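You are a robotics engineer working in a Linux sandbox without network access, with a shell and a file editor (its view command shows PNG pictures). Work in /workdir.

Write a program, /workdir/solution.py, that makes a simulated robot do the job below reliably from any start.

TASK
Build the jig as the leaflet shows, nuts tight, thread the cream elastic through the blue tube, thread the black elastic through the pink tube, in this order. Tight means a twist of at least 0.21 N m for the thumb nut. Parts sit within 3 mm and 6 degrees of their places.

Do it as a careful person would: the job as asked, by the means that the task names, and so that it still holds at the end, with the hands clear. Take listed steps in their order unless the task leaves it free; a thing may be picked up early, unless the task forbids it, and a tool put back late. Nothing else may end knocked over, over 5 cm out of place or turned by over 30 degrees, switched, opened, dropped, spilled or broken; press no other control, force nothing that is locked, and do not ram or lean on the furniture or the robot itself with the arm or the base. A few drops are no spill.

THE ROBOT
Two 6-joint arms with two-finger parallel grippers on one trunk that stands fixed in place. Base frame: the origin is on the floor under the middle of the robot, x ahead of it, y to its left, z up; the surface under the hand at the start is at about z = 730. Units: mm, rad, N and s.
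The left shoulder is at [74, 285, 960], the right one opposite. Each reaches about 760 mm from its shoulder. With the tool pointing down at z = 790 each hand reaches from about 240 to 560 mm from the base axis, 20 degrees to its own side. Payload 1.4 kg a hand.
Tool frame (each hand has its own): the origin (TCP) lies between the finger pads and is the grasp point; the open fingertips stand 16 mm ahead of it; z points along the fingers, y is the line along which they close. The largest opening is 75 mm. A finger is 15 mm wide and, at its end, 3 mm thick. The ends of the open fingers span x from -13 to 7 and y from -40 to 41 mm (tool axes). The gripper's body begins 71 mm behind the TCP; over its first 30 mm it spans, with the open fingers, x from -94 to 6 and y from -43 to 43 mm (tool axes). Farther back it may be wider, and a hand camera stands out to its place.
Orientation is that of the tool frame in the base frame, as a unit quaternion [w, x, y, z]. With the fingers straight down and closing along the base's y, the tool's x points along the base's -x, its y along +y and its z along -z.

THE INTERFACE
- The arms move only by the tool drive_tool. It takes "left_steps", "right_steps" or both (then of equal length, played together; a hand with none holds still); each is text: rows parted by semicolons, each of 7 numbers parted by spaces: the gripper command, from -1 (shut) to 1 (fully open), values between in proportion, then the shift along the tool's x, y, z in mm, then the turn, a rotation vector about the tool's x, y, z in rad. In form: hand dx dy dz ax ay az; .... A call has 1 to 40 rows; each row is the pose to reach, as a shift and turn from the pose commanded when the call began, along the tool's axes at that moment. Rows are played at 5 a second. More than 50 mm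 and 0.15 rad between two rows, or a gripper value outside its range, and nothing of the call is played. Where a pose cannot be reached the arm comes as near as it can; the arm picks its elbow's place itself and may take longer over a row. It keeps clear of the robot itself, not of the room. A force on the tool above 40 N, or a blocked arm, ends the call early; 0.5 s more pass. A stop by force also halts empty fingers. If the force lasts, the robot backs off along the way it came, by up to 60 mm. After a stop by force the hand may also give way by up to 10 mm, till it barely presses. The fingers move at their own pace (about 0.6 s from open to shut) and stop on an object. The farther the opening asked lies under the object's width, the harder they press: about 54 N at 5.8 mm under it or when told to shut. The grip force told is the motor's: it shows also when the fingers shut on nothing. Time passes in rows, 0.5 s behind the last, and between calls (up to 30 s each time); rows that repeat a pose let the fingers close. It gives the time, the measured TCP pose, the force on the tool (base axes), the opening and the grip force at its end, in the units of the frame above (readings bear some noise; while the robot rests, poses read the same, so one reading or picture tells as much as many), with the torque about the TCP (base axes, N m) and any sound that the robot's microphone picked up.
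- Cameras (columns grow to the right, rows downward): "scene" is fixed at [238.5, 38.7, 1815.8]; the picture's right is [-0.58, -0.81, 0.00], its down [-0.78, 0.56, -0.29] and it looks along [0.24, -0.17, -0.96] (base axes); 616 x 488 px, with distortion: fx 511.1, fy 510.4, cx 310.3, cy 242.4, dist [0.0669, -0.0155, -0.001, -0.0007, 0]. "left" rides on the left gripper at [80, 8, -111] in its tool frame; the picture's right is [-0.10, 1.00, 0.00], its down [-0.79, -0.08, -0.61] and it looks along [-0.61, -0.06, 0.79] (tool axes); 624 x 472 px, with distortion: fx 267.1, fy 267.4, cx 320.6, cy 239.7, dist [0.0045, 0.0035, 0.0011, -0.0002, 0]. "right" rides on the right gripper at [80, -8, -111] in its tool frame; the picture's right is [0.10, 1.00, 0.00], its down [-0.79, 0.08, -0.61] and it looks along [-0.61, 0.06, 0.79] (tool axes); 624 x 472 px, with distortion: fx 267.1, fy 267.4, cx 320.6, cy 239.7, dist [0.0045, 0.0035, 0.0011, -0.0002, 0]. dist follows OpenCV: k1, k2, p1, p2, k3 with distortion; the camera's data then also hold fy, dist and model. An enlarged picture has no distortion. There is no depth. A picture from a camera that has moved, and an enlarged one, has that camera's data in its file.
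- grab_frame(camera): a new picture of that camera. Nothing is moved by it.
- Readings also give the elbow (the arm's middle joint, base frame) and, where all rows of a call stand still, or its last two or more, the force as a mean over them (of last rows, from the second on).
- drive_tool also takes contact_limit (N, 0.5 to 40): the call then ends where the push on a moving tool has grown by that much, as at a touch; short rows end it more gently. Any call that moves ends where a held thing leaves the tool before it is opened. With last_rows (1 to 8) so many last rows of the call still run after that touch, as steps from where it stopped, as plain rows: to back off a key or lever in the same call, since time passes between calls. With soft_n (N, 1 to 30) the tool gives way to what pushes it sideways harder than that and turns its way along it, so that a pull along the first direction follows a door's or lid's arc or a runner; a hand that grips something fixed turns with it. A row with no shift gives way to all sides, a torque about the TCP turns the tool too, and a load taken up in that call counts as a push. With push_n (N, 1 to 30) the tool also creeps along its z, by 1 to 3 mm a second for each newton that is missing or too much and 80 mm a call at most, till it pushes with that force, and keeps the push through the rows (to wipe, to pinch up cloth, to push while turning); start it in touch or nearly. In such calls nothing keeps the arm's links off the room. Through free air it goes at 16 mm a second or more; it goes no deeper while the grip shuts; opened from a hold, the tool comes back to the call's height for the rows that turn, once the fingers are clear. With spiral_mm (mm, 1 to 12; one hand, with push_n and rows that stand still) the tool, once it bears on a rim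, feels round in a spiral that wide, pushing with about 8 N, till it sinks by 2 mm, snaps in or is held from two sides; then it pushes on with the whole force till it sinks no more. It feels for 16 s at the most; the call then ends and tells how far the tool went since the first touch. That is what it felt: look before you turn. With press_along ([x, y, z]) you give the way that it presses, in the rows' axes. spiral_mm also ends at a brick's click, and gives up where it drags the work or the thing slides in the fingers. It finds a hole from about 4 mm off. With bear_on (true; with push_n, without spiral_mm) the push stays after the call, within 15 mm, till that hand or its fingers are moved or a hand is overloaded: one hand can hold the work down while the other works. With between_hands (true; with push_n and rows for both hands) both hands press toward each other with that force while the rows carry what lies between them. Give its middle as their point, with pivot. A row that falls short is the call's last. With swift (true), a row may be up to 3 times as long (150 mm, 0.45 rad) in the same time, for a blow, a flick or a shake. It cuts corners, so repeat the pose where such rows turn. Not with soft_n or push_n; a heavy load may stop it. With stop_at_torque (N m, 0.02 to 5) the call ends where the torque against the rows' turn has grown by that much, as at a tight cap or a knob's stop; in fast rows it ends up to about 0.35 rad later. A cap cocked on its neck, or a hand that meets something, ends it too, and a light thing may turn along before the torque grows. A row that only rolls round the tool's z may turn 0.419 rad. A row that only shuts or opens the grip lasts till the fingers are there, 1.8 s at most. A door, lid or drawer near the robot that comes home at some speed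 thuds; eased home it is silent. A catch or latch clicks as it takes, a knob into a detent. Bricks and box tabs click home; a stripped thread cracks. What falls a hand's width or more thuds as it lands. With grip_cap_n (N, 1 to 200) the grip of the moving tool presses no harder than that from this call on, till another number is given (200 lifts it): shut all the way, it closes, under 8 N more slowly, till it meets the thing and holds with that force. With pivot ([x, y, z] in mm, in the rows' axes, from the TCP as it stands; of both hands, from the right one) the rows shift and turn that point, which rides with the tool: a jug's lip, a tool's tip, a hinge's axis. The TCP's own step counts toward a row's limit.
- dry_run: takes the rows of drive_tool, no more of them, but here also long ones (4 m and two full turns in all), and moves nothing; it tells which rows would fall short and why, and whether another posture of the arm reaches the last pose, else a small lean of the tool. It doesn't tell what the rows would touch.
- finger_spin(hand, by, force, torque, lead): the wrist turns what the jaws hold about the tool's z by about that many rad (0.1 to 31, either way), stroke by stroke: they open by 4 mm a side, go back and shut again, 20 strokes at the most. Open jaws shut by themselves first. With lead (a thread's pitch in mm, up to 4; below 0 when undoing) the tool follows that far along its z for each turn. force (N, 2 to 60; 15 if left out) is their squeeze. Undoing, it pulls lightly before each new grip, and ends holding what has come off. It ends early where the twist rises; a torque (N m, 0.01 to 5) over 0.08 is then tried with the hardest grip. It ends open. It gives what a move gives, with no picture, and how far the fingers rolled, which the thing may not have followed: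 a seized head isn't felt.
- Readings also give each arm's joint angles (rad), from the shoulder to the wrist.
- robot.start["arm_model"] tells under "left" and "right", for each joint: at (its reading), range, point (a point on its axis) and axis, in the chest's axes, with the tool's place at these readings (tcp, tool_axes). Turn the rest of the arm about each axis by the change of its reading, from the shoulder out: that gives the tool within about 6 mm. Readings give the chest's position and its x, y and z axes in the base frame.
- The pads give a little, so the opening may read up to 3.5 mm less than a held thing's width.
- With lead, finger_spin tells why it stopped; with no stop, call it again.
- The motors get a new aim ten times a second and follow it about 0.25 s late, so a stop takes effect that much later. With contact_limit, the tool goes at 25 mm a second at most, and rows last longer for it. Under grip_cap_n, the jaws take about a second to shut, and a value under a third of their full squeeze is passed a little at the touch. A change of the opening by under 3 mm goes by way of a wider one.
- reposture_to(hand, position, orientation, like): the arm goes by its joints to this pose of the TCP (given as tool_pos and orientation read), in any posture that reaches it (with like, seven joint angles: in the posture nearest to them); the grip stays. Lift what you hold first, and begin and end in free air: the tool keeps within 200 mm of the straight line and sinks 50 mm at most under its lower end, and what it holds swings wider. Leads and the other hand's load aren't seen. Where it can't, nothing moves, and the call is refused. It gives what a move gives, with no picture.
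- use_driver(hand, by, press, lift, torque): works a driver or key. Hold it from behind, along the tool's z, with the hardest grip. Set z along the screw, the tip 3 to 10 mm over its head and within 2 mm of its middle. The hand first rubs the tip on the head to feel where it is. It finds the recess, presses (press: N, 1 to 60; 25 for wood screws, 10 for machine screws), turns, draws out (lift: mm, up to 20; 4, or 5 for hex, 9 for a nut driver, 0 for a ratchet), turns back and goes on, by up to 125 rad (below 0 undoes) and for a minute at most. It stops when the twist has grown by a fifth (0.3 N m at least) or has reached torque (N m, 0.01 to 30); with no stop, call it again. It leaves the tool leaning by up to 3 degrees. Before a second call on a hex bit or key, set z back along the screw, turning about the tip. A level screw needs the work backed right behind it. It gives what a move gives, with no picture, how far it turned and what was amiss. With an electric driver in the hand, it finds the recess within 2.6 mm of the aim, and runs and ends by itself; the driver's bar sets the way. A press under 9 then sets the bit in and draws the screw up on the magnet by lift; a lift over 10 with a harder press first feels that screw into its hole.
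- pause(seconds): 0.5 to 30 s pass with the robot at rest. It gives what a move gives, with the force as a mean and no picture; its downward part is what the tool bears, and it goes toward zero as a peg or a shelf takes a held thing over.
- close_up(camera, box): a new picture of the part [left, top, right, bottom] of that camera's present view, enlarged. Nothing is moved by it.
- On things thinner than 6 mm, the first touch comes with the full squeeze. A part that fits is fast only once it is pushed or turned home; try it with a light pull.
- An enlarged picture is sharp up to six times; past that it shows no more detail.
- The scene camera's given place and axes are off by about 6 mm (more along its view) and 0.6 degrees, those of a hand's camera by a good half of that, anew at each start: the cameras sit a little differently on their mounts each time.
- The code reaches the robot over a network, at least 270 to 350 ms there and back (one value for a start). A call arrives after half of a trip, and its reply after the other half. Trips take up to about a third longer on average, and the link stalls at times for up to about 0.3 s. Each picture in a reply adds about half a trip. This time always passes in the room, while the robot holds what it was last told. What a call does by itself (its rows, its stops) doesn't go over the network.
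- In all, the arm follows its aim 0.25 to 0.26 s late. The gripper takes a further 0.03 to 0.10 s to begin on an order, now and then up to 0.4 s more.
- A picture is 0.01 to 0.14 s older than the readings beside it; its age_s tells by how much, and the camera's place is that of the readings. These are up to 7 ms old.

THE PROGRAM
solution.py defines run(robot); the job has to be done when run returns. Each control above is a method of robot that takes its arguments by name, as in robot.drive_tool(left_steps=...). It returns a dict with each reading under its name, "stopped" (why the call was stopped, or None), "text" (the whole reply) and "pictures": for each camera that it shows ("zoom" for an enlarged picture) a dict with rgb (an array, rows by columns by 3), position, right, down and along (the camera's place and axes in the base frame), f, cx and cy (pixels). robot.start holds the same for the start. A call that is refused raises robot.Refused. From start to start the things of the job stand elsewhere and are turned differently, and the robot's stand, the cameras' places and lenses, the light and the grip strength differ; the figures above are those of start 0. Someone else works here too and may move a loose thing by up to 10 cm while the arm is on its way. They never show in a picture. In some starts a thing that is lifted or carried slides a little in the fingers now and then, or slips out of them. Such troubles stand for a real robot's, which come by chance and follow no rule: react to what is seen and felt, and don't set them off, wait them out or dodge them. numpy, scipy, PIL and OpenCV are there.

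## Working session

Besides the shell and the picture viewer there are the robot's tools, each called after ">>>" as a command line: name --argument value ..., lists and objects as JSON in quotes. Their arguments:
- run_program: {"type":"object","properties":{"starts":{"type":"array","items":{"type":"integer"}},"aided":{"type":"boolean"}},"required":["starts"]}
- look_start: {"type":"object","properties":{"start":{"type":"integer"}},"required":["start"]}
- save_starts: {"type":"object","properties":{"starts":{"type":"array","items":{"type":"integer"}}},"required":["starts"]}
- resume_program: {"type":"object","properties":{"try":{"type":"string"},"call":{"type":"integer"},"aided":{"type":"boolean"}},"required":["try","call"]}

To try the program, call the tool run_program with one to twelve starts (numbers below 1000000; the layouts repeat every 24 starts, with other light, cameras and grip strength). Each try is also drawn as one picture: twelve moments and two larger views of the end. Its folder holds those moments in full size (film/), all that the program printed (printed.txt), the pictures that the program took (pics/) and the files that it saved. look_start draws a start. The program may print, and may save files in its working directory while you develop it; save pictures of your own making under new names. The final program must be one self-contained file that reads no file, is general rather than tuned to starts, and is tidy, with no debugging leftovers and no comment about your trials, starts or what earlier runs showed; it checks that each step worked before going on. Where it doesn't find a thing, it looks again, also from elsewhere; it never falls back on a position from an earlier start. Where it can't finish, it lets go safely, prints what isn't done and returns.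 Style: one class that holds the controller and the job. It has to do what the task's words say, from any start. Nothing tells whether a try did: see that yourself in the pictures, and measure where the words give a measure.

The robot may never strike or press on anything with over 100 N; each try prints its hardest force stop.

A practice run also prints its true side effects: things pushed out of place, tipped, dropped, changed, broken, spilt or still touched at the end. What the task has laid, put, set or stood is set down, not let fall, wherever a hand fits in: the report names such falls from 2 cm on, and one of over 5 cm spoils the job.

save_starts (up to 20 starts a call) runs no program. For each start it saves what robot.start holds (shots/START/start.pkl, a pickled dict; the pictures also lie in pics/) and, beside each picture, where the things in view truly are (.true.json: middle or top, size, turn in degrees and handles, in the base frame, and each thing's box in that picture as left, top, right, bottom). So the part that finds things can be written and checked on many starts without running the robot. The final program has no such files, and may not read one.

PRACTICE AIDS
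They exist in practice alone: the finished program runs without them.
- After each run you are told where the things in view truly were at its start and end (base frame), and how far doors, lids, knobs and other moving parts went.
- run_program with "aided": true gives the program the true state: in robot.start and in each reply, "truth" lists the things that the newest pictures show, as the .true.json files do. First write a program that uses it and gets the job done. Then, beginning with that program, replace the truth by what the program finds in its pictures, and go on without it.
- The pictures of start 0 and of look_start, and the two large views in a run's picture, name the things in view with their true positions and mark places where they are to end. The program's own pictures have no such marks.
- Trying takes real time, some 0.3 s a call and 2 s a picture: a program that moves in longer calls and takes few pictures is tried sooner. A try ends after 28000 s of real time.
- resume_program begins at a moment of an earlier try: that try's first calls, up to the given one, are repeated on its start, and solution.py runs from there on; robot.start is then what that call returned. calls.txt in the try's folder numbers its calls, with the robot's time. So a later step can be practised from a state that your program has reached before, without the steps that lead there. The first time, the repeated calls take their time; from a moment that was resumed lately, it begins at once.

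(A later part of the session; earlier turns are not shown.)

```bash
cd /workdir/dev; cat build.py
```

```text
    # ------------------------------------------------------------ building the jig

    def see_held(self, view):
        """Measure where the part lies in the fingers, as it may have slid. Raises where it isn't there."""
        hand, pad = view.hand, pose(None, (0, 0, 10))
        part, grip = self.held[hand], self.in_hand[hand]
        yaw = 0.008 if part.kind in ("bar", "red", "yellow") else 1e-3
        loose = [2.0, 0.5, 2.0, 0.008, 0.05, yaw]
        firm = [2.0, 0.5, 0.05, 0.008, 1e-3, yaw] if part.kind in ("bar", "nut") else loose
        fit = refine([view], part.shape, view.tool @ grip, firm, 3)
        for turn in (0, -0.15, 0.15, -0.35, 0.35):
            if fit.score > 0.65:
                break
            T = best_shift(view, part.shape, view.tool @ pad @ pose(ry(turn)) @ inv(pad) @ grip, 14)[1]
            other = refine([view], part.shape, view.tool @ squared(inv(view.tool) @ T, part.kind), loose, 4)
            fit = other if other.score > fit.score + 0.1 + 0.3 * abs(turn) else fit
        if fit.score < 0.4:
            raise Trouble("the " + NAMES[part.kind] + " isn't seen in the fingers")
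        self.in_hand[hand] = inv(view.tool) @ fit.T

    def gauge(self, hand, seat, free=True):
        """See the held part and the base in one picture. Gives the base's pose as that picture has it, or None;
        a hand that is free to move then goes to find the base."""
        self.check_hold(hand)
        corners = self.held[hand].shape.corners
        places = self.tool(hand) @ self.in_hand[hand], self.cal.base() @ seat
        view = self.look(hand, np.vstack([apply(T, corners) for T in places]), 45 + 15 * (seat[2, 3] > STUD_TOP))
        self.see_held(view)
        base = self.base_in(view, 0.05)
        if base is None and free:
            self.look_at_base(hand, 1.0)
        return base

    def hover(self, hand, seat, tries=3):
        """Bring the held part to this pose in the base's axes, by sight. Gives the base's pose."""
        self.travel(hand, moved(self.cal.base() @ seat @ inv(self.in_hand[hand]), 6 * UP), hold=3)
        for _ in range(4):
            base = self.gauge(hand, seat)
            G = (self.cal.base() if base is None else base) @ seat @ inv(self.in_hand[hand])
            far = gap(self.tool(hand), G)[0]
            if far > 15:
                self.travel(hand, moved(G, 6 * UP), hold=3)
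            elif base is not None:
                self.line(hand, G, hold=3)
                self.settle(hand, G, 1.0, self.in_hand[hand][:3, 3], np.diag([1, 1, 0.3]), tries)
                return base
        raise Trouble("the " + NAMES[self.held[hand].kind] + " couldn't be brought over its place")

    def held_at(self, hand, base):
        """The held part's pose in the base's axes."""
        return inv(base) @ self.tool(hand) @ self.in_hand[hand]

    def seen_at(self, view, base, part, seat):
        """The pose, in the base's axes, of a part that should be at seat, or None."""
        spread, offsets = SEAT_SEARCH[part.kind]
        others = self.things(part, "base") + [(SHAPES["base"], base)]
        fits = [(refine([view], part.shape, base @ seat @ pose(rz(turn), [0, 0, z]), spread, 2.5, others), z)
                for z, turn in [(z, 0) for z in offsets] + [(0, turn) for turn in BAR_TURNS if part.kind == "bar"]]
        fit = max(fits, key=lambda f: f[0].score - 0.012 * abs(f[1]) * (part.kind == "bar"))[0]
        say("seen_at", [round(f.score, 2) for f, _ in fits].__str__(), fit.count, untwist(inv(seat) @ inv(base) @ fit.T) * [1, 1, 1, 57, 57, 57])
        return inv(base) @ fit.T if fit.score > 0.5 else None

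    def inspect(self, part, seat):
        """Look at a part in the jig. Gives its pose in the base's axes, or None where it isn't near its seat."""
        aside, above = ((1.3, 0.75), (-1.3, 0.8), (0.6, 0.8), (0, 1.0)), ((0, 1.2), (1.0, 1.0), (-1.0, 1.0))
        for turn, steep in aside if part.kind in ("bar", "nut") else above:
            target = apply(self.cal.base(), seat[:3, 3] * [0.6, 0.6, 1])
            self.viewpoint("right", target, 220, bearing("right", target)[0] + np.pi + turn, steep)
            view = self.look("right", apply(self.cal.base(), SHAPES["base"].corners), 5)
            base = self.base_in(view, 0.05)
            if base is None:
                view, base = self.look_at_base(doubt=1.0)
            T = self.seen_at(view, base, part, seat)
            if T is not None:
                return T
        return None

    def expect(self, part, seat):
        """Like inspect, but a part that isn't seen in the jig counts as loose again."""
        T = self.inspect(part, seat)
        if T is None:
            part.seat = None
            raise Trouble("the " + NAMES[part.kind] + " isn't seen in its place")
        return T

    def confirm(self, part, seat):
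        """Take the part as fitted where it is seen to sit right, else as loose; a bar on its stud stays there."""
        T = self.expect(part, seat)
        far, turn = gap(T, seat)
        if part.kind == "bar" and far < 5:
            self.accept(part, pose(T[:3, :3], [*T[:2, 3], seat[2, 3]]))
        elif far > 2.8 or turn > 0.08:
            part.seat, part.T = None, self.cal.base() @ T
        else:
            self.accept(part, seat)
        if far > 2.8 or turn > 0.08:
            raise Trouble("the " + NAMES[part.kind] + " doesn't sit right")

    def accept(self, part, seat):
        part.seat, part.T = seat, self.cal.base() @ seat

    def seated(self, kind, seat):
        """The part of that kind that has been put at or near this seat, or None."""
        return next((p for p in self.of_kind(kind) if p.seat is not None and gap(p.seat, seat)[0] < 30), None)

    def lower(self, hand, base, seat, heights):
        """Lower the held part through these heights over its seat. Gives the height that it is left at."""
        G = base @ seat @ inv(self.in_hand[hand])
        self.follow(hand, [moved(G, z * UP) for z in heights], touching=True, hold=3)
        for _ in range(2):
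            height = self.held_at(hand, base)[2, 3] - seat[2, 3]
            if height > 1.5 and self.reply[hand + "_contact_force"][2] < 4:
                self.nod(hand, min(height, 4) + 1)
        self.check_hold(hand)
        say("lowered", self.held_at(hand, base)[:3, 3] - seat[:3, 3], np.array(self.reply[hand + "_contact_force"]))
        return self.held_at(hand, base)[2, 3] - seat[2, 3]

    def lay_tube(self, kind, y):
        """Lay the tube into the trough at y."""
        hand, base = "right", self.cal.base()
        side = max((0.0, np.pi), key=lambda a: min(self.leeway(hand, base @ T) for T in tube_poses(y, a)))
        seat = lane_seat(y, side, TUBE_LEAN)
        part = self.seated(kind, seat)
        if part is None:
            self.make_room([base @ T for T in tube_poses(y, side)], 55)
            part = self.take(kind)
            for _ in range(4):
                base = self.hover(hand, moved(seat, 28 * UP))
                if self.lower(hand, base, seat, (18, 10, 4, 0)) < 3.5:
                    break
                self.line(hand, moved(self.tool(hand), 25 * UP))
            else:
                raise Trouble("the " + NAMES[kind] + " didn't go into its trough")
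            self.let_go(hand, self.width(hand) + 7, 60 * UP)
            self.accept(part, seat)
        self.confirm(part, seat)

    def enter_tube(self, hand, y):
        """Slide the held pipe into the tube as far as the fingers allow. Gives the base's pose, or None."""

        def at(front, high, pitch=0.0):
            return pose(ry(-pitch), [front, y, AXIS_Z + high]) @ pose(lane_seat(y)[:3, :3], [-44, 0, 0])

        def tool_at(*stop):
            return base @ at(*stop) @ inv(self.in_hand[hand])

        def go(*stops, **options):
            self.follow(hand, [tool_at(*stop) for stop in stops], touching=True, hold=3, **options)

        def front():
            say("front", apply(self.held_at(hand, base), [0, 0, 44]) - [0, y, AXIS_Z], self.held_at(hand, base)[:3, 2] * 57, base[:3, :3].T @ self.reply["right_contact_force"])
            return apply(self.held_at(hand, base), [0, 0, 44])[0]

        base = self.hover(hand, at(-34, 15))
        go((-34, 7), (-33, 0))
        self.settle(hand, tool_at(-32, 0), 1.0, apply(self.in_hand[hand], [0, 0, 44]), tries=2)
        legs = ([], -45), ([(-24, -0.5), (-12, 0)], -18), ([(0, 3, 0.02), (14, 6, 0.04), (31, 6, 0.04)], 26)
        for stops, least in legs:
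            for again in range(3):
                if stops:
                    go(*stops[-1 if again else 0:], contact_limit=10)
                seen = self.gauge(hand, at(least + 10, 0), False)
                base = base if seen is None else seen
                if front() > least:
                    break
            else:
                go((min(front(), -24), 1), (-36, 2), (-38, 18))
                return None
        go((31, 0))
        return base

    def push_pipe(self, hand, y):
        """Push the pipe's end flush with the rail, with the flat of the shut fingers."""
        above, behind, home = (pose(hand_frame(0), [x, y, z]) for x, z in ((-82, 100), (-80, 54), (-49.2, 54)))
        self.opening[hand], base = 0.0, self.cal.base()
        self.travel(hand, base @ above)
        self.line(hand, base @ behind)
        base = self.base_in(self.look(hand, apply(base, SHAPES["base"].corners)), 0.05)
        if base is not None:
            self.line(hand, base @ home, step=8, touching=True, hold=3)
            self.follow(hand, [base @ moved(home, [-12, 0, 0])], hold=0)
        self.line(hand, self.cal.base() @ above, hold=0)

    def slide_pipe(self, y):
        """Slide a guide pipe through the tube at y, from the base's left."""
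        hand, seat = "right", lane_seat(y)
        part = self.seated("pipe", seat)
        if part is None:
            self.make_room([self.cal.base() @ T for T in pipe_poses(y)], 45)
            part = self.take("pipe")
            base = next((b for b in (self.enter_tube(hand, y) for _ in range(4)) if b is not None), None)
            if base is None:
                raise Trouble("the guide pipe didn't go into its tube")
            self.let_go(hand, self.width(hand) + 12, 45 * UP - 8 * base[:3, 0])
            self.accept(part, moved(seat, [-13, 0, 0]))
        for _ in range(4):
            self.push_pipe(hand, y)
            self.accept(part, moved(seat, [self.expect(part, seat)[0, 3], 0, 0]))
            if abs(part.seat[0, 3]) < 2.2:
                return
        raise Trouble("the guide pipe couldn't be pushed home")

    def off_line(self, hand, base, over, way):
        """Where the held part would pass over's level, moved along way: x and y of the tool; and its height."""
        off = (self.tool(hand) @ self.in_hand[hand] - base @ over)[:3, 3]
        return np.r_[(off - way * off[2] / way[2]) @ self.tool(hand)[:3, :2], off[2]]

    def aim_at_stud(self, hand, base, over, aside):
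        """Land, by sight, where a nod of the arm brings the held part to over, and aside (mm) along the tool's x."""
        aim = None
        for attempt in range(10):
            fall = self.swing(hand, SHOULDER, self.in_hand[hand][:3, 3])
            G = base @ over @ inv(self.in_hand[hand])
            goal = self.cal.readings(hand, moved(G, 5 * fall / fall[2] + aside * G[:3, 0]))
            if aim is None:
                aim = goal + np.where(BACK_OFF > 0, *BAND)
            else:
                aim = aim + (0.9 if attempt == 1 else 0.55) * (goal - self.joints(hand))
            self.land(hand, aim)
            base = self.gauge(hand, over)
            if base is None:
                base, aim = self.hover(hand, moved(over, 14 * UP), 0), None
                continue
            x, y, height = self.off_line(hand, base, over, fall)
            say("landed", x - aside, y, height)
            if abs(x - aside) < 0.6 + 0.08 * attempt and abs(y) < 2.5 and 0.5 < height < 11:
                if abs(y) > 0.3:
                    self.nudge(hand, ROLL, -y / (self.swing(hand, ROLL, self.in_hand[hand][:3, 3]) @ G[:3, 1]))
                return base
        raise Trouble("the " + NAMES[self.held[hand].kind] + " couldn't be aimed at its stud")

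    def set_on_stud(self, hand, seat, half):
        """Get the stud into the held part's hole and lower it to seat; half is half the part's height."""
        over, aside = pose(seat[:3, :3], [*seat[:2, 3], STUD_TOP + half]), 0.0

        def height():
            return self.held_at(hand, base)[2, 3] - over[2, 3]

        for dither in (0, 0, 0.7, -0.7, 0, 1.4, -1.4, 0):
            base = self.aim_at_stud(hand, self.hover(hand, moved(over, 14 * UP), 0), over, aside + dither)
            self.nod(hand, height() + 9)
            if height() > -5:
                self.nod(hand, 3)
            for sweep in (0.035, -0.07, 0.035):
                if height() > -5:
                    self.nudge(hand, ROLL, sweep, 5)
                    say("swept", height(), np.array(self.reply[hand + "_contact_force"]))
            base = self.gauge(hand, over, False)
            if base is not None:
                sight = (self.tool(hand) @ self.in_hand[hand] - self.cal.camera(hand, self.joints(hand)))[:3, 3]
                x, y, above = self.off_line(hand, base, over, UP)
                say("result", np.r_[x, y, above], self.off_line(hand, base, over, sight))
                if above < -3.5 and np.hypot(x, y) < 7:
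                    if self.lower(hand, base, seat, np.linspace(height() + over[2, 3] - seat[2, 3], -2, 5)[1:]) < 6:
                        return
                else:
                    aside = np.clip(aside + 0.7 * (dither - self.off_line(hand, base, over, sight)[0]), -2.5, 2.5)
                if abs(above) > 1.5 and np.hypot(x, y) < 7:
                    # The stud's top, which the part rests on, tells how deep the part lies in the fingers.
                    slide = self.tool(hand)[:3, :3].T @ sight * -0.8 * above / sight[2]
                    self.in_hand[hand], aside = moved(self.in_hand[hand], slide), 0.0
            self.line(hand, moved(self.tool(hand), 26 * UP), step=9)
        raise Trouble("the " + NAMES[self.held[hand].kind] + " didn't go on its stud")

    def bar_seat(self, x):
        return pose(hand_frame(robot_side(self.cal.base())), [x, 0, 76.5])

    def square_bar(self, hand, part, seat):
        """Turn a bar that sits askew on its stud back in line, by shutting the fingers on it."""
        G, self.opening[hand] = self.cal.base() @ seat @ pose(None, [-22, 0, -13]), 36.0
        self.travel(hand, moved(G, 40 * UP))
        self.follow(hand, [moved(G, z * UP) for z in (24, 10, 0)], hold=3)
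        self.settle(hand, G)
        self.let_go(hand, self.fingers(hand, 0) + 8, 50 * UP)
        self.accept(part, seat)

    def fit_bar(self, x):
        """Set a clamp bar on the stud at x, across both pipes."""
        hand, seat = "right", self.bar_seat(x)
        part = self.seated("bar", seat)
        if part is None:
            part = self.take("bar")
            self.set_on_stud(hand, seat, 6)
            self.let_go(hand, self.width(hand) + 8, 50 * UP)
            self.accept(part, seat)
        elif gap(part.seat, seat)[1] > 0.08:
            self.square_bar(hand, part, seat)
        self.confirm(part, seat)

    def stroke(self, hand, start, span):
        """Roll the gripped nut on from the tool pose start. True once it is tight."""

        def turned():
            return wrap(azimuth(start[:3, 0]) - azimuth(self.tool(hand)[:3, 0]) - span / 2) + span / 2

        for _ in range(8):
            angle, felt = turned(), []
            if angle > span - 0.15:
                break
            rolls = np.linspace(angle, span, int((span - angle) / 0.13) + 2)[1:]
            if self.follow(hand, [start @ pose(rz(a)) for a in rolls], touching=True, stop_at_torque=0.25):
                break
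            angle = turned()
            while angle < span and (len(felt) < 3 or max(felt[-2:]) > 0.13):
                angle += 0.06
                self.follow(hand, [start @ pose(rz(angle))], touching=True, hold=3)
                felt.append(self.reply[hand + "_moment"][2])
                say("felt", angle, turned(), felt[-1])
                if len(felt) > 2 and min(felt[-3:]) > TIGHT:
                    return True
        return False

    def grip_nut(self, hand, part, end):
        """Shut the fingers on the nut with the wrist at one end (0 or -1) of its roll. Gives the roll's span."""
        for _ in range(4):
            grip = part.seat[:3, 3] + 14.8 * UP
            centre = apply(self.cal.base(), grip)
            G = pose(hand_frame(bearing(hand, centre)[0] + np.pi), centre)
            reach = [a for a in np.arange(-16, 17) * 0.11 if self.slack(hand, G @ pose(rz(a))) > 0.08]
            if len(reach) < 8:
                raise Trouble("the thumb nut is out of reach")
            self.opening[hand] = 54.0
            if gap(self.tool(hand), G)[0] > 15:
                self.travel(hand, moved(G, 35 * UP))
            now = wrap(azimuth(G[:3, 0]) - azimuth(self.tool(hand)[:3, 0]))
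            rolls = np.linspace(now, reach[end], int(abs(now - reach[end]) / 0.13) + 2)
            rises = [12] * len(rolls) + [6, 0]
            self.follow(hand, [moved(G, z * UP) @ pose(rz(a)) for a, z in zip([*rolls, rolls[-1], rolls[-1]], rises)])
            base = self.base_in(self.look(hand, apply(self.cal.base(), SHAPES["base"].corners), 0), 0.05)
            if base is not None:
                centre = apply(base, grip)
                centre[2] = max(centre[2], G[2, 3] - 1)
            if self.settle(hand, pose(G[:3, :3] @ rz(reach[end]), centre), 2.2, tries=2) < 6:
                if abs(self.fingers(hand, 0) - 29) < 5:
                    return reach[-1] - reach[0]
                self.fingers(hand, 54)
                break
            self.line(hand, moved(self.tool(hand), 35 * UP))
        raise Trouble("the thumb nut isn't between the fingers")

    def run_down(self, hand, part, seat):
        """Turn the nut down its stud, stroke by stroke, till it is tight."""
        for _ in range(20):
            span = self.grip_nut(hand, part, 0)
            tight = self.stroke(hand, self.tool(hand), span)
            self.fingers(hand, 54)
            self.accept(part, seat if tight else between(part.seat, seat, 0.15))
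            if tight:
                return self.line(hand, moved(self.tool(hand), 45 * UP), hold=0)
        raise Trouble("the thumb nut didn't get tight")

    def slacken(self, hand, part):
        span, start = self.grip_nut(hand, part, -1), self.tool(hand)
        self.follow(hand, [start @ pose(rz(-a)) for a in np.arange(0.1, span, 0.1)], touching=True)
        self.let_go(hand, 54, 45 * UP)

    def bar_askew(self, x):
        seat = self.bar_seat(x)
        bar = self.inspect(self.seated("bar", seat), seat)
        return bar is not None and gap(bar, seat)[1] > 0.09

    def screw_nut(self, x):
        """Set a thumb nut on the stud at x, hub down, and tighten it."""
        hand = "right"
        seat = pose(hand_frame(robot_side(self.cal.base())) @ ry(np.pi), [x, 0, 89.7])
        part = self.seated("nut", seat)
        if part is None:
            self.fit_bar(x)
            part = self.take("nut")
            self.set_on_stud(hand, moved(seat, 7 * UP), 8)
            self.fingers(hand, 54)
            self.held[hand] = None
            self.accept(part, moved(seat, 7 * UP))
        else:
            self.expect(part, seat)
            if self.bar_askew(x):
                self.square_bar(hand, self.seated("bar", seat), self.bar_seat(x))
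        self.run_down(hand, part, seat)
        nut = self.inspect(part, seat)
        if nut is not None and nut[2, 3] > seat[2, 3] + 2.2:
            raise Trouble("the thumb nut isn't down on its bar")
        if self.bar_askew(x):
            self.slacken(hand, part)
            raise Trouble("the clamp bar has turned under its nut")
```

```bash
cd /workdir/dev; cat thread.py
```

```text
    # ------------------------------------------------------------ taking a bodkin

    def spot_bodkin(self, hand, kind):
        """Look the table over for a bodkin. Gives it as a part, roughly placed."""
        for attempt in range(3):
            views, found = self.scan(hand, *SCAN_SHIFTS[attempt]), []
            for view in views:
                spots = view.on_level(np.argwhere(view.own >= 0)[:, ::-1], TABLE + 5).reshape(*view.own.shape, 3)
                region = (np.abs(spots[..., :2] - [470, -150]) < [250, 520]).all(2)
                streak = find_streak(view, kind, region, view.cam[2, 3] - TABLE + 30)
                if streak is not None:
                    tip, rear = sorted(view.on_level(streak[0], TABLE + 5), key=lambda p: p[1])
                    T = pose(rz(azimuth(tip - rear)), (tip + rear) / 2)
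                    found.append((abs(np.linalg.norm(tip - rear) - 150), T))
            short, T = min(found, key=lambda f: f[0], default=(np.inf, None))
            if short < (25, 60, 110)[attempt]:
                self.parts = [p for p in self.parts if p.kind != kind] + [Part(kind, T)]
                self.map_table(views)
                return self.parts[-1]
        raise Trouble("the " + NAMES[kind] + " wasn't found")

    def streak_of(self, view, part, T, leeway, frame=np.eye(4)):
        """The bodkin's streak near T, in a view that is posed in that frame."""
        for nut in self.of_kind("nut") if part.kind == "yellow" else ():
            view.own |= view.silhouette(nut.shape, inv(frame) @ nut.T, 4)
        depths = apply(inv(view.cam) @ T, [[75, 0, 0], [-75, 0, 0]])[:, 2]
        return find_streak(view, part.kind, view.silhouette(part.shape, T, leeway), np.maximum(depths, 80))

    def measure_bodkin(self, hand, part):
        """Fix a lying bodkin's pose from aside and from above. Gives the last view, or None."""
        sightings, ahead, others = [], 0.5, self.things(part)
        for steep in (0.7, 1.35):
            sides = [azimuth(part.T[:3, 0]) + s * np.pi / 2 for s in (-1, 1)]
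            toward = min(sides, key=lambda a: heading(a) @ heading(bearing(hand, part.T[:3, 3])[0]))
            self.viewpoint(hand, part.T[:3, 3], 230, toward, steep)
            view = self.look(hand, apply(part.T, part.shape.corners), 45)
            streak = self.streak_of(view, part, part.T, 45)
            if streak is None:
                return None
            sightings.append((view, streak[0]))
            part.T, misfit = fit_bodkin(sightings, part.T, [30, 30, 8, 0.1, 0.4], 0, others, 1.5)
            ahead += tip_ahead(view, part.T, streak)
            say("bodkin", part.T, np.degrees([azimuth(part.T[:3, 0]), part.T[2, 0]]), "misfit", misfit, "slimmer", ahead)
        low = -75 * np.sign(part.T[2, 0])
        heights = apply(part.T, [[low, 0, 0], [-low, 0, 0]])[:, 2] - TABLE
        if heights[0] < 8.5:
            flat = heights[1] < 10.5
            T = pose(rz(azimuth(part.T[:3, 0])), part.T[:3, 3]) if flat else part.T
            T = moved(T, (TABLE + 2.5 - apply(T, [low, 0, 0])[2]) * UP)
            part.T = fit_bodkin(sightings, T, [30, 30, 0.01, 1e-4 if flat else 0.1, 0.4], low, others, 1.5)[0]
        if ahead < 0:
            part.T = part.T @ pose(rz(np.pi))
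        return view if misfit < 4 else None

    def bodkin_grasp(self, hand, part, view, places, tilts, turns=(0.0,)):
        """The best way to pinch the bodkin with the fingertips' corners, at one of these places along it and
        with the camera toward its rear, turned by one of turns: tool pose and opening, or None."""
        T, points, ranked = part.T, self.obstacles(hand, part), []
        pitch, wood, bare = np.arcsin(T[2, 0]), view.colour("wood"), view.colour("table")
        for place, place_cost in places:
            touch = apply(T, [place, 0, 0])
            touch[2] = max(TABLE - 1.5, touch[2] - 8.5)
            for turn in turns:
                skew = abs(wrap(turn, np.pi))
                for opening in np.array([26, 17]) + 25 * skew:
                    for tilt in tilts:
                        R = hand_frame(azimuth(T[:3, 0]) + np.pi + turn,
                                       np.clip(tilt - pitch * np.cos(turn), -0.85, 0.3))
                        G = pose(R, touch - R @ [7 * (tilt < -0.1), 0, 16])
                        reach = min(self.slack(hand, moved(G, z * UP)) for z in (0, 45))
                        if reach < 0.06:
                            continue
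                        feet = np.array([touch + x * heading(azimuth(R[:, 0])) + s * y * R[:, 1]
                                         for x in np.arange(-13, 12, 3.0) for s in (-1, 1)
                                         for y in np.arange(opening / 2 - 2, opening / 2 + 9, 2.0)])
                        uv = view.project(np.column_stack([feet[:, :2], np.full(len(feet), TABLE + 8)]))
                        blocked = (view.at(wood, uv) > 0.5).mean() * (touch[2] < TABLE + 14)
                        cost = place_cost + 100 * blocked + 12 * (view.at(bare, uv) < 0.3).mean() + 4 * skew
                        if blocked < 0.05:
                            ranked.append((cost + (opening < 20) - 10 * min(reach, 0.25), G, opening))
        for _, G, opening in sorted(ranked, key=lambda r: r[0]):
            if min(self.clearance(hand, moved(G, z * UP), points, opening, TABLE - 20) for z in (0, 20, 40)) > 4:
                return G, opening
        return None

    def pinch(self, hand, part, grasp):
        """Take the bodkin up, once a look from over the grasp shows it still there. Out of a pipe it is drawn back."""
        G, self.opening[hand] = grasp
        before = part.T
        self.travel(hand, moved(G, 42 * UP), hold=3)
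        view = self.look(hand, apply(part.T, part.shape.corners), 15)
        streak = self.streak_of(view, part, part.T, 14)
        if streak is None:
            return False
        part.T, misfit = fit_bodkin([(view, streak[0])], part.T, [3, 6, 0.5, 0.002, 0.05], -75, self.things(part), 1.5)
        say("pinch", untwist(inv(before) @ part.T) * [1, 1, 1, 57, 57, 57], "misfit", misfit)
        if misfit > 5 or gap(before, part.T)[0] > 12:
            return False
        G = pose(G[:3, :3], np.r_[apply(part.T @ inv(before), G[:3, 3])[:2], G[2, 3]])
        tips = [apply(inv(self.lane(y)) @ part.T, [75, 0, 0]) for y in (-LANE_Y, LANE_Y)]
        depth = max(tip[0] + 58 if np.hypot(*tip[1:]) < 18 else 0 for tip in tips)
        return self.close_on(hand, part, G, -depth * part.T[:3, 0] if depth > 0 else 30 * UP)

    def handy_spot(self, hand, part):
        """A bare spot near by for the held bodkin, turned as far as may be to how the left hand takes it. Or None."""
        points, ranked = self.obstacles(hand), []
        low = apply(inv(self.in_hand[hand]), [0, 0, 16])[2]
        for x in range(300, 540, 20):
            for y in range(-40, 220, 20):
                for yaw in np.radians(np.arange(-180, 180, 20)):
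                    T = pose(rz(yaw), [x, y, TABLE + max(2.5, -low)])
                    line = apply(T, [(s, 0, 0) for s in range(-90, 80, 15)])
                    room, askew = min(self.room_at(line).min(), 30), max(abs(wrap(yaw + np.radians(70))) - 0.55, 0)
                    if room >= 15:
                        cost = 0.1 * gap(T, part.T)[0] + 10 * gap(T, part.T)[1] - room
                        cost += 15 * sum(gap(T, earlier)[0] < 40 for earlier in self.laid)
                        if askew:
                            cost += 40 + 30 * askew + 0.3 * max(bearing(hand, T[:3, 3])[1] - 420, 0)
                        ranked.append((cost, askew, T, line))
        for _, askew, T, line in sorted(ranked, key=lambda r: r[0]):
            G, again = T @ inv(self.in_hand[hand]), T @ pose(hand_frame(np.pi, -0.75), [-70, 0, 15])
            if (min(self.slack(hand, G), self.slack(hand, moved(G, 40 * UP))) > 0.06
                    and (askew or self.slack(hand, again) > 0.25) and self.spare(line, part).min() > 25
                    and self.clearance(hand, G, points, 30, TABLE - 20) > 8):
                self.laid.append(T)
                return T
        return None

    def take_bodkin(self, kind, tilt):
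        """Take the bodkin by its rear end with the left hand, so that it lies level when the hand has that tilt."""
        hand = "left"
        if self.held[hand]:
            self.put_down(hand)
        part = (self.of_kind(kind) or [None])[0]
        for _ in range(10):
            part = part or self.spot_bodkin(hand, kind)
            view = self.measure_bodkin(hand, part)
            if view is None:
                part = None
                continue
            grasp = self.bodkin_grasp(hand, part, view, [(-63, 0), (-66, 1), (-60, 1)], [tilt], (0, -0.15, 0.15))
            if grasp is not None:
                if self.pinch(hand, part, grasp):
                    return part
                continue
            turns = [a + b for a in (0, np.pi) for b in (0, -0.3, 0.3, -0.6, 0.6, -0.9, 0.9)]
            grasp = self.bodkin_grasp(hand, part, view, [(x, abs(x + 20) / 40) for x in range(-65, 56, 15)],
                                      [0, -0.3, -0.6, -0.85], turns)
            if grasp is None:
                if not self.rake(hand, part):
                    raise Trouble("the " + NAMES[kind] + " can't be reached")
                part = None
            elif self.pinch(hand, part, grasp):
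                self.put_down(hand)
        raise Trouble("the " + NAMES[kind] + " couldn't be taken up")

    # ------------------------------------------------------------ threading

    def lane(self, y):
        """The middle of a pipe, with x along it from the left hand's end to the right hand's."""
        B = self.cal.base()
        return B @ pose(rz(exit_side(B)), [0, y, AXIS_Z])

    def lane_view(self, y, points, steep=None):
        """The right camera's view of the jig and these points, posed in the lane's axes by the base itself.
        Without steep, from where the hand is."""
        L = self.lane(y)
        points = np.vstack([apply(self.cal.base(), SHAPES["base"].corners), apply(L, points)])
        if steep is not None:
            along, across = apply(inv(L), points)[:, 0], apply(inv(L), self.cal.base()[:3, 3])[1]
            target = apply(L, [(along.min() + along.max()) / 2, across, -15])
            toward = azimuth(self.cal.base()[:3, 0]) + robot_side(self.cal.base())
            self.viewpoint("right", target, max(250, np.ptp(along)), toward, steep)
        view = self.look("right", points, 22)
        base = self.base_in(view, 0.3)
        if base is None:
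            self.look_at_base(doubt=1.0)
            raise Trouble("the jig wasn't seen where it had been")
        view.cam = inv(base @ inv(self.cal.base()) @ self.lane(y)) @ view.cam
        return view

    def watch_bodkin(self, part, y, guess, spread, steeps, ends):
        """The bodkin's pose in the lane's axes, by its tip or by both ends, or None where it isn't seen."""
        jig = [(self.jig(), inv(self.lane(y)) @ self.cal.base())]
        shown = [[85, 0, 0], [-85 if ends > 1 or guess[0, 3] > 0 else -15, 0, 0]]
        sightings = []
        for steep in steeps:
            view = self.lane_view(y, apply(guess, shown), steep)
            ahead = guess @ pose(None, [40 * (0 < guess[0, 3] < 60), 0, 0])
            streak = self.streak_of(view, part, ahead, 4 * spread[1] + 4, self.lane(y))
            if streak is None:
                return None
            sightings.append((view, streak[0]))
        T, misfit = fit_bodkin(sightings, guess, spread, 60, jig, 0.5, ends)
        say("watch", apply(T, [75, 0, 0]), np.degrees([azimuth(T[:3, 0]), T[2, 0]]), "was", apply(guess, [75, 0, 0]), "misfit", misfit)
        return T if misfit < 3 else None

    def aim_bodkin(self, part, y):
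        """Bring the held bodkin onto the pipe's axis, its tip just short of the mouth, guided by the right camera."""
        hand = "left"
        self.travel(hand, self.lane(y) @ pose(None, [-150, 0, 8]) @ inv(self.in_hand[hand]))
        wanted, spread, steeps = pose(None, [-130, 0, 0]), [8, 6, 8, 0.08, 0.04], (1.3, 0.55)
        for _ in range(5):
            self.check_hold(hand)
            guess = inv(self.lane(y)) @ self.tool(hand) @ self.in_hand[hand]
            seen = self.watch_bodkin(part, y, guess, spread, steeps, 1)
            if seen is None and len(steeps) > 1:
                break
            if seen is not None:
                self.in_hand[hand] = inv(self.tool(hand)) @ self.lane(y) @ seen
                off = np.linalg.norm(apply(seen, [[75, 0, 0], [0, 0, 0]])[:, 1:], axis=1)
                if off[0] < 3 and off[1] < 4:
                    return
            if seen is None or len(steeps) == 1 and gap(seen, guess)[0] > 4:
                spread, steeps = [8, 6, 8, 0.08, 0.04], (1.3, 0.55)
                continue
            G = self.lane(y) @ wanted @ inv(self.in_hand[hand])
            self.line(hand, G, step=10, hold=3)
            axis, point = self.lane(y)[:3, 0], apply(self.in_hand[hand], [50, 0, 0])
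            self.settle(hand, G, point=point, weights=np.eye(3) - 0.8 * np.outer(axis, axis))
            spread, steeps = [3, 2, 3, 0.03, 0.01], (None,)
        raise Trouble("the " + NAMES[part.kind] + " couldn't be aimed at the pipe")

    def push_bodkin(self, y):
        """Push the aimed bodkin along the pipe. Where it catches, it is drawn back: False."""
        hand = "left"
        L, points = self.lane(y), self.obstacles(hand)
        start = (inv(L) @ self.tool(hand) @ self.in_hand[hand])[0, 3]
        way = [L @ pose(None, [x, 0, -1.5]) @ inv(self.in_hand[hand]) for x in np.arange(start, 12, 2.0)]
        way = [G for G in way if hand_distance(apply(inv(G), points), self.width(hand)).min() > 2]
        first = [way[1], way[1]]
        for leg in np.array_split(way, 5):
            done, first = self.follow(hand, first + list(leg[::-4][::-1]), hold=3), []
            self.check_hold(hand)
            short = (leg[-1][:3, 3] - self.tool(hand)[:3, 3]) @ L[:3, 0]
            say("pushed", inv(L) @ self.tool(hand) @ self.in_hand[hand], "short", short, np.array(self.reply["left_contact_force"]))
            if not done or short > 9:
                self.line(hand, moved(way[0], -15 * L[:3, 0]))
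                return False
        return True

    def feed(self, kind, y):
        """Push the bodkin into the pipe with the left hand till its tip stands out at the far end."""
        hand = "left"
        self.park("right")
        tilt = max((-0.68, -0.62, -0.74, -0.8), key=lambda t: min(
            0.25, *(self.slack(hand, self.lane(y) @ pose(hand_frame(np.pi, t), [x, 0, 10])) for x in (-225, -60))))
        part = self.take_bodkin(kind, tilt)
        for _ in range(3):
            self.aim_bodkin(part, y)
            self.travel("right", post("right", 0.1, 290, 960), hold=0)
            if self.push_bodkin(y):
                self.nod(hand, 4)
                self.let_go(hand, 22, 45 * UP - 45 * self.lane(y)[:3, 0])
                return self.fed.add(kind)
        raise Trouble("the " + NAMES[kind] + " didn't go into the pipe")

    def draw(self, part, y):
        """Take the bodkin where it stands out, draw the elastic through and lay the bodkin down."""
        hand, goal = "right", pose(None, [175, 0, 3 - AXIS_Z])
        for _ in range(5):
            guess = inv(self.lane(y)) @ part.T
            inside = guess[0, 3] < 40
            if inside:
                guess = pose(None, [guess[0, 3], 0, -7])
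            seen = self.watch_bodkin(part, y, guess, [20, 2, 1.5, 0.02, 0.02] if inside else [40, 10, 15, 0.25, 0.2],
                                     (1.2, 0.55), 1 if inside else 2)
            if inside and (seen is None or seen[0, 3] < -8):
                self.fed.remove(part.kind)
                raise Trouble("the " + NAMES[part.kind] + " doesn't stand out of the pipe")
            if seen is None:
                part = self.spot_bodkin(hand, part.kind)
                continue
            part.T = self.lane(y) @ seen
            if seen[0, 3] > 150:
                return
            along, grasps = self.lane(y) if seen[0, 3] < 80 else part.T, []
            for farther in (0, 3, 6, 9):
                place = max(57 - seen[0, 3], -20) + farther
                for tilt in (0.1, 0, -0.1, -0.2) if place < 60 or not farther else ():
                    R = hand_frame(azimuth(-along[:3, 0]), tilt - np.arcsin(along[2, 0]))
                    G = pose(R, apply(part.T, [place, 0, 0]) - R @ [0, 0, 9])
                    G = moved(G, max(TABLE + 15 - G[2, 3], 0) * UP)
                    if self.slack(hand, self.lane(y) @ moved(goal, 8 * UP) @ inv(part.T) @ G) > 0.04:
                        grasps.append((G, 23, 10 * abs(tilt) + 0.5 * farther))
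            choice = self.best_grasp(hand, grasps, self.obstacles(hand, part), 60)
            if choice is None or choice[0] < 1:
                raise Trouble("the " + NAMES[part.kind] + " can't be reached")
            _, G, self.opening[hand] = choice
            grip = inv(self.lane(y)) @ G
            self.travel(hand, moved(G, 60 * UP), hold=3)
            view = self.lane_view(y, apply(seen, [[85, 0, 0]]))
            L = self.cal.camera(hand, view.joints) @ inv(view.cam)
            L = level(L, self.lane(y))
            part.T = L @ seen
            if self.close_on(hand, part, L @ grip, 2 * UP):
                low = max(-apply(inv(self.in_hand[hand]), [0, 0, 16])[2], 0)
                way = [pose(None, [x, 0, -3]) for x in np.arange(seen[0, 3] + 8, 135, 14.0)]
                way += straight(way[-1] if way else seen, moved(goal, (low - 3) * UP), 12)
                self.follow(hand, [L @ T @ inv(self.in_hand[hand]) for T in way], touching=True, hold=3)
                self.check_hold(hand)
                self.let_go(hand, 26, 60 * UP)
        raise Trouble("the " + NAMES[part.kind] + " couldn't be drawn through")

    def thread(self, kind, y):
        """Thread that bodkin's elastic through the lane at y, and see that it hangs out of both ends."""
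        if not self.calibrated["left"]:
            self.park("right")
            self.calibrate("left")
            self.find_tips("left")
        if kind not in self.fed:
            self.feed(kind, y)
        self.park("left")
        self.draw(self.of_kind(kind)[0], y)
        ends = {-60, 60}
        for steep in (1.3, 1.0, 0.7):
            view = self.lane_view(y, [[-130, 0, -58], [130, 0, -58]], steep)
            say("strands", *[strand_at(view, x) for x in (-60, 60)])
            ends = {x for x in ends if strand_at(view, x) < 0.2}
            if not ends:
                return
        raise Trouble("the elastic isn't seen at both ends of its pipe")
```

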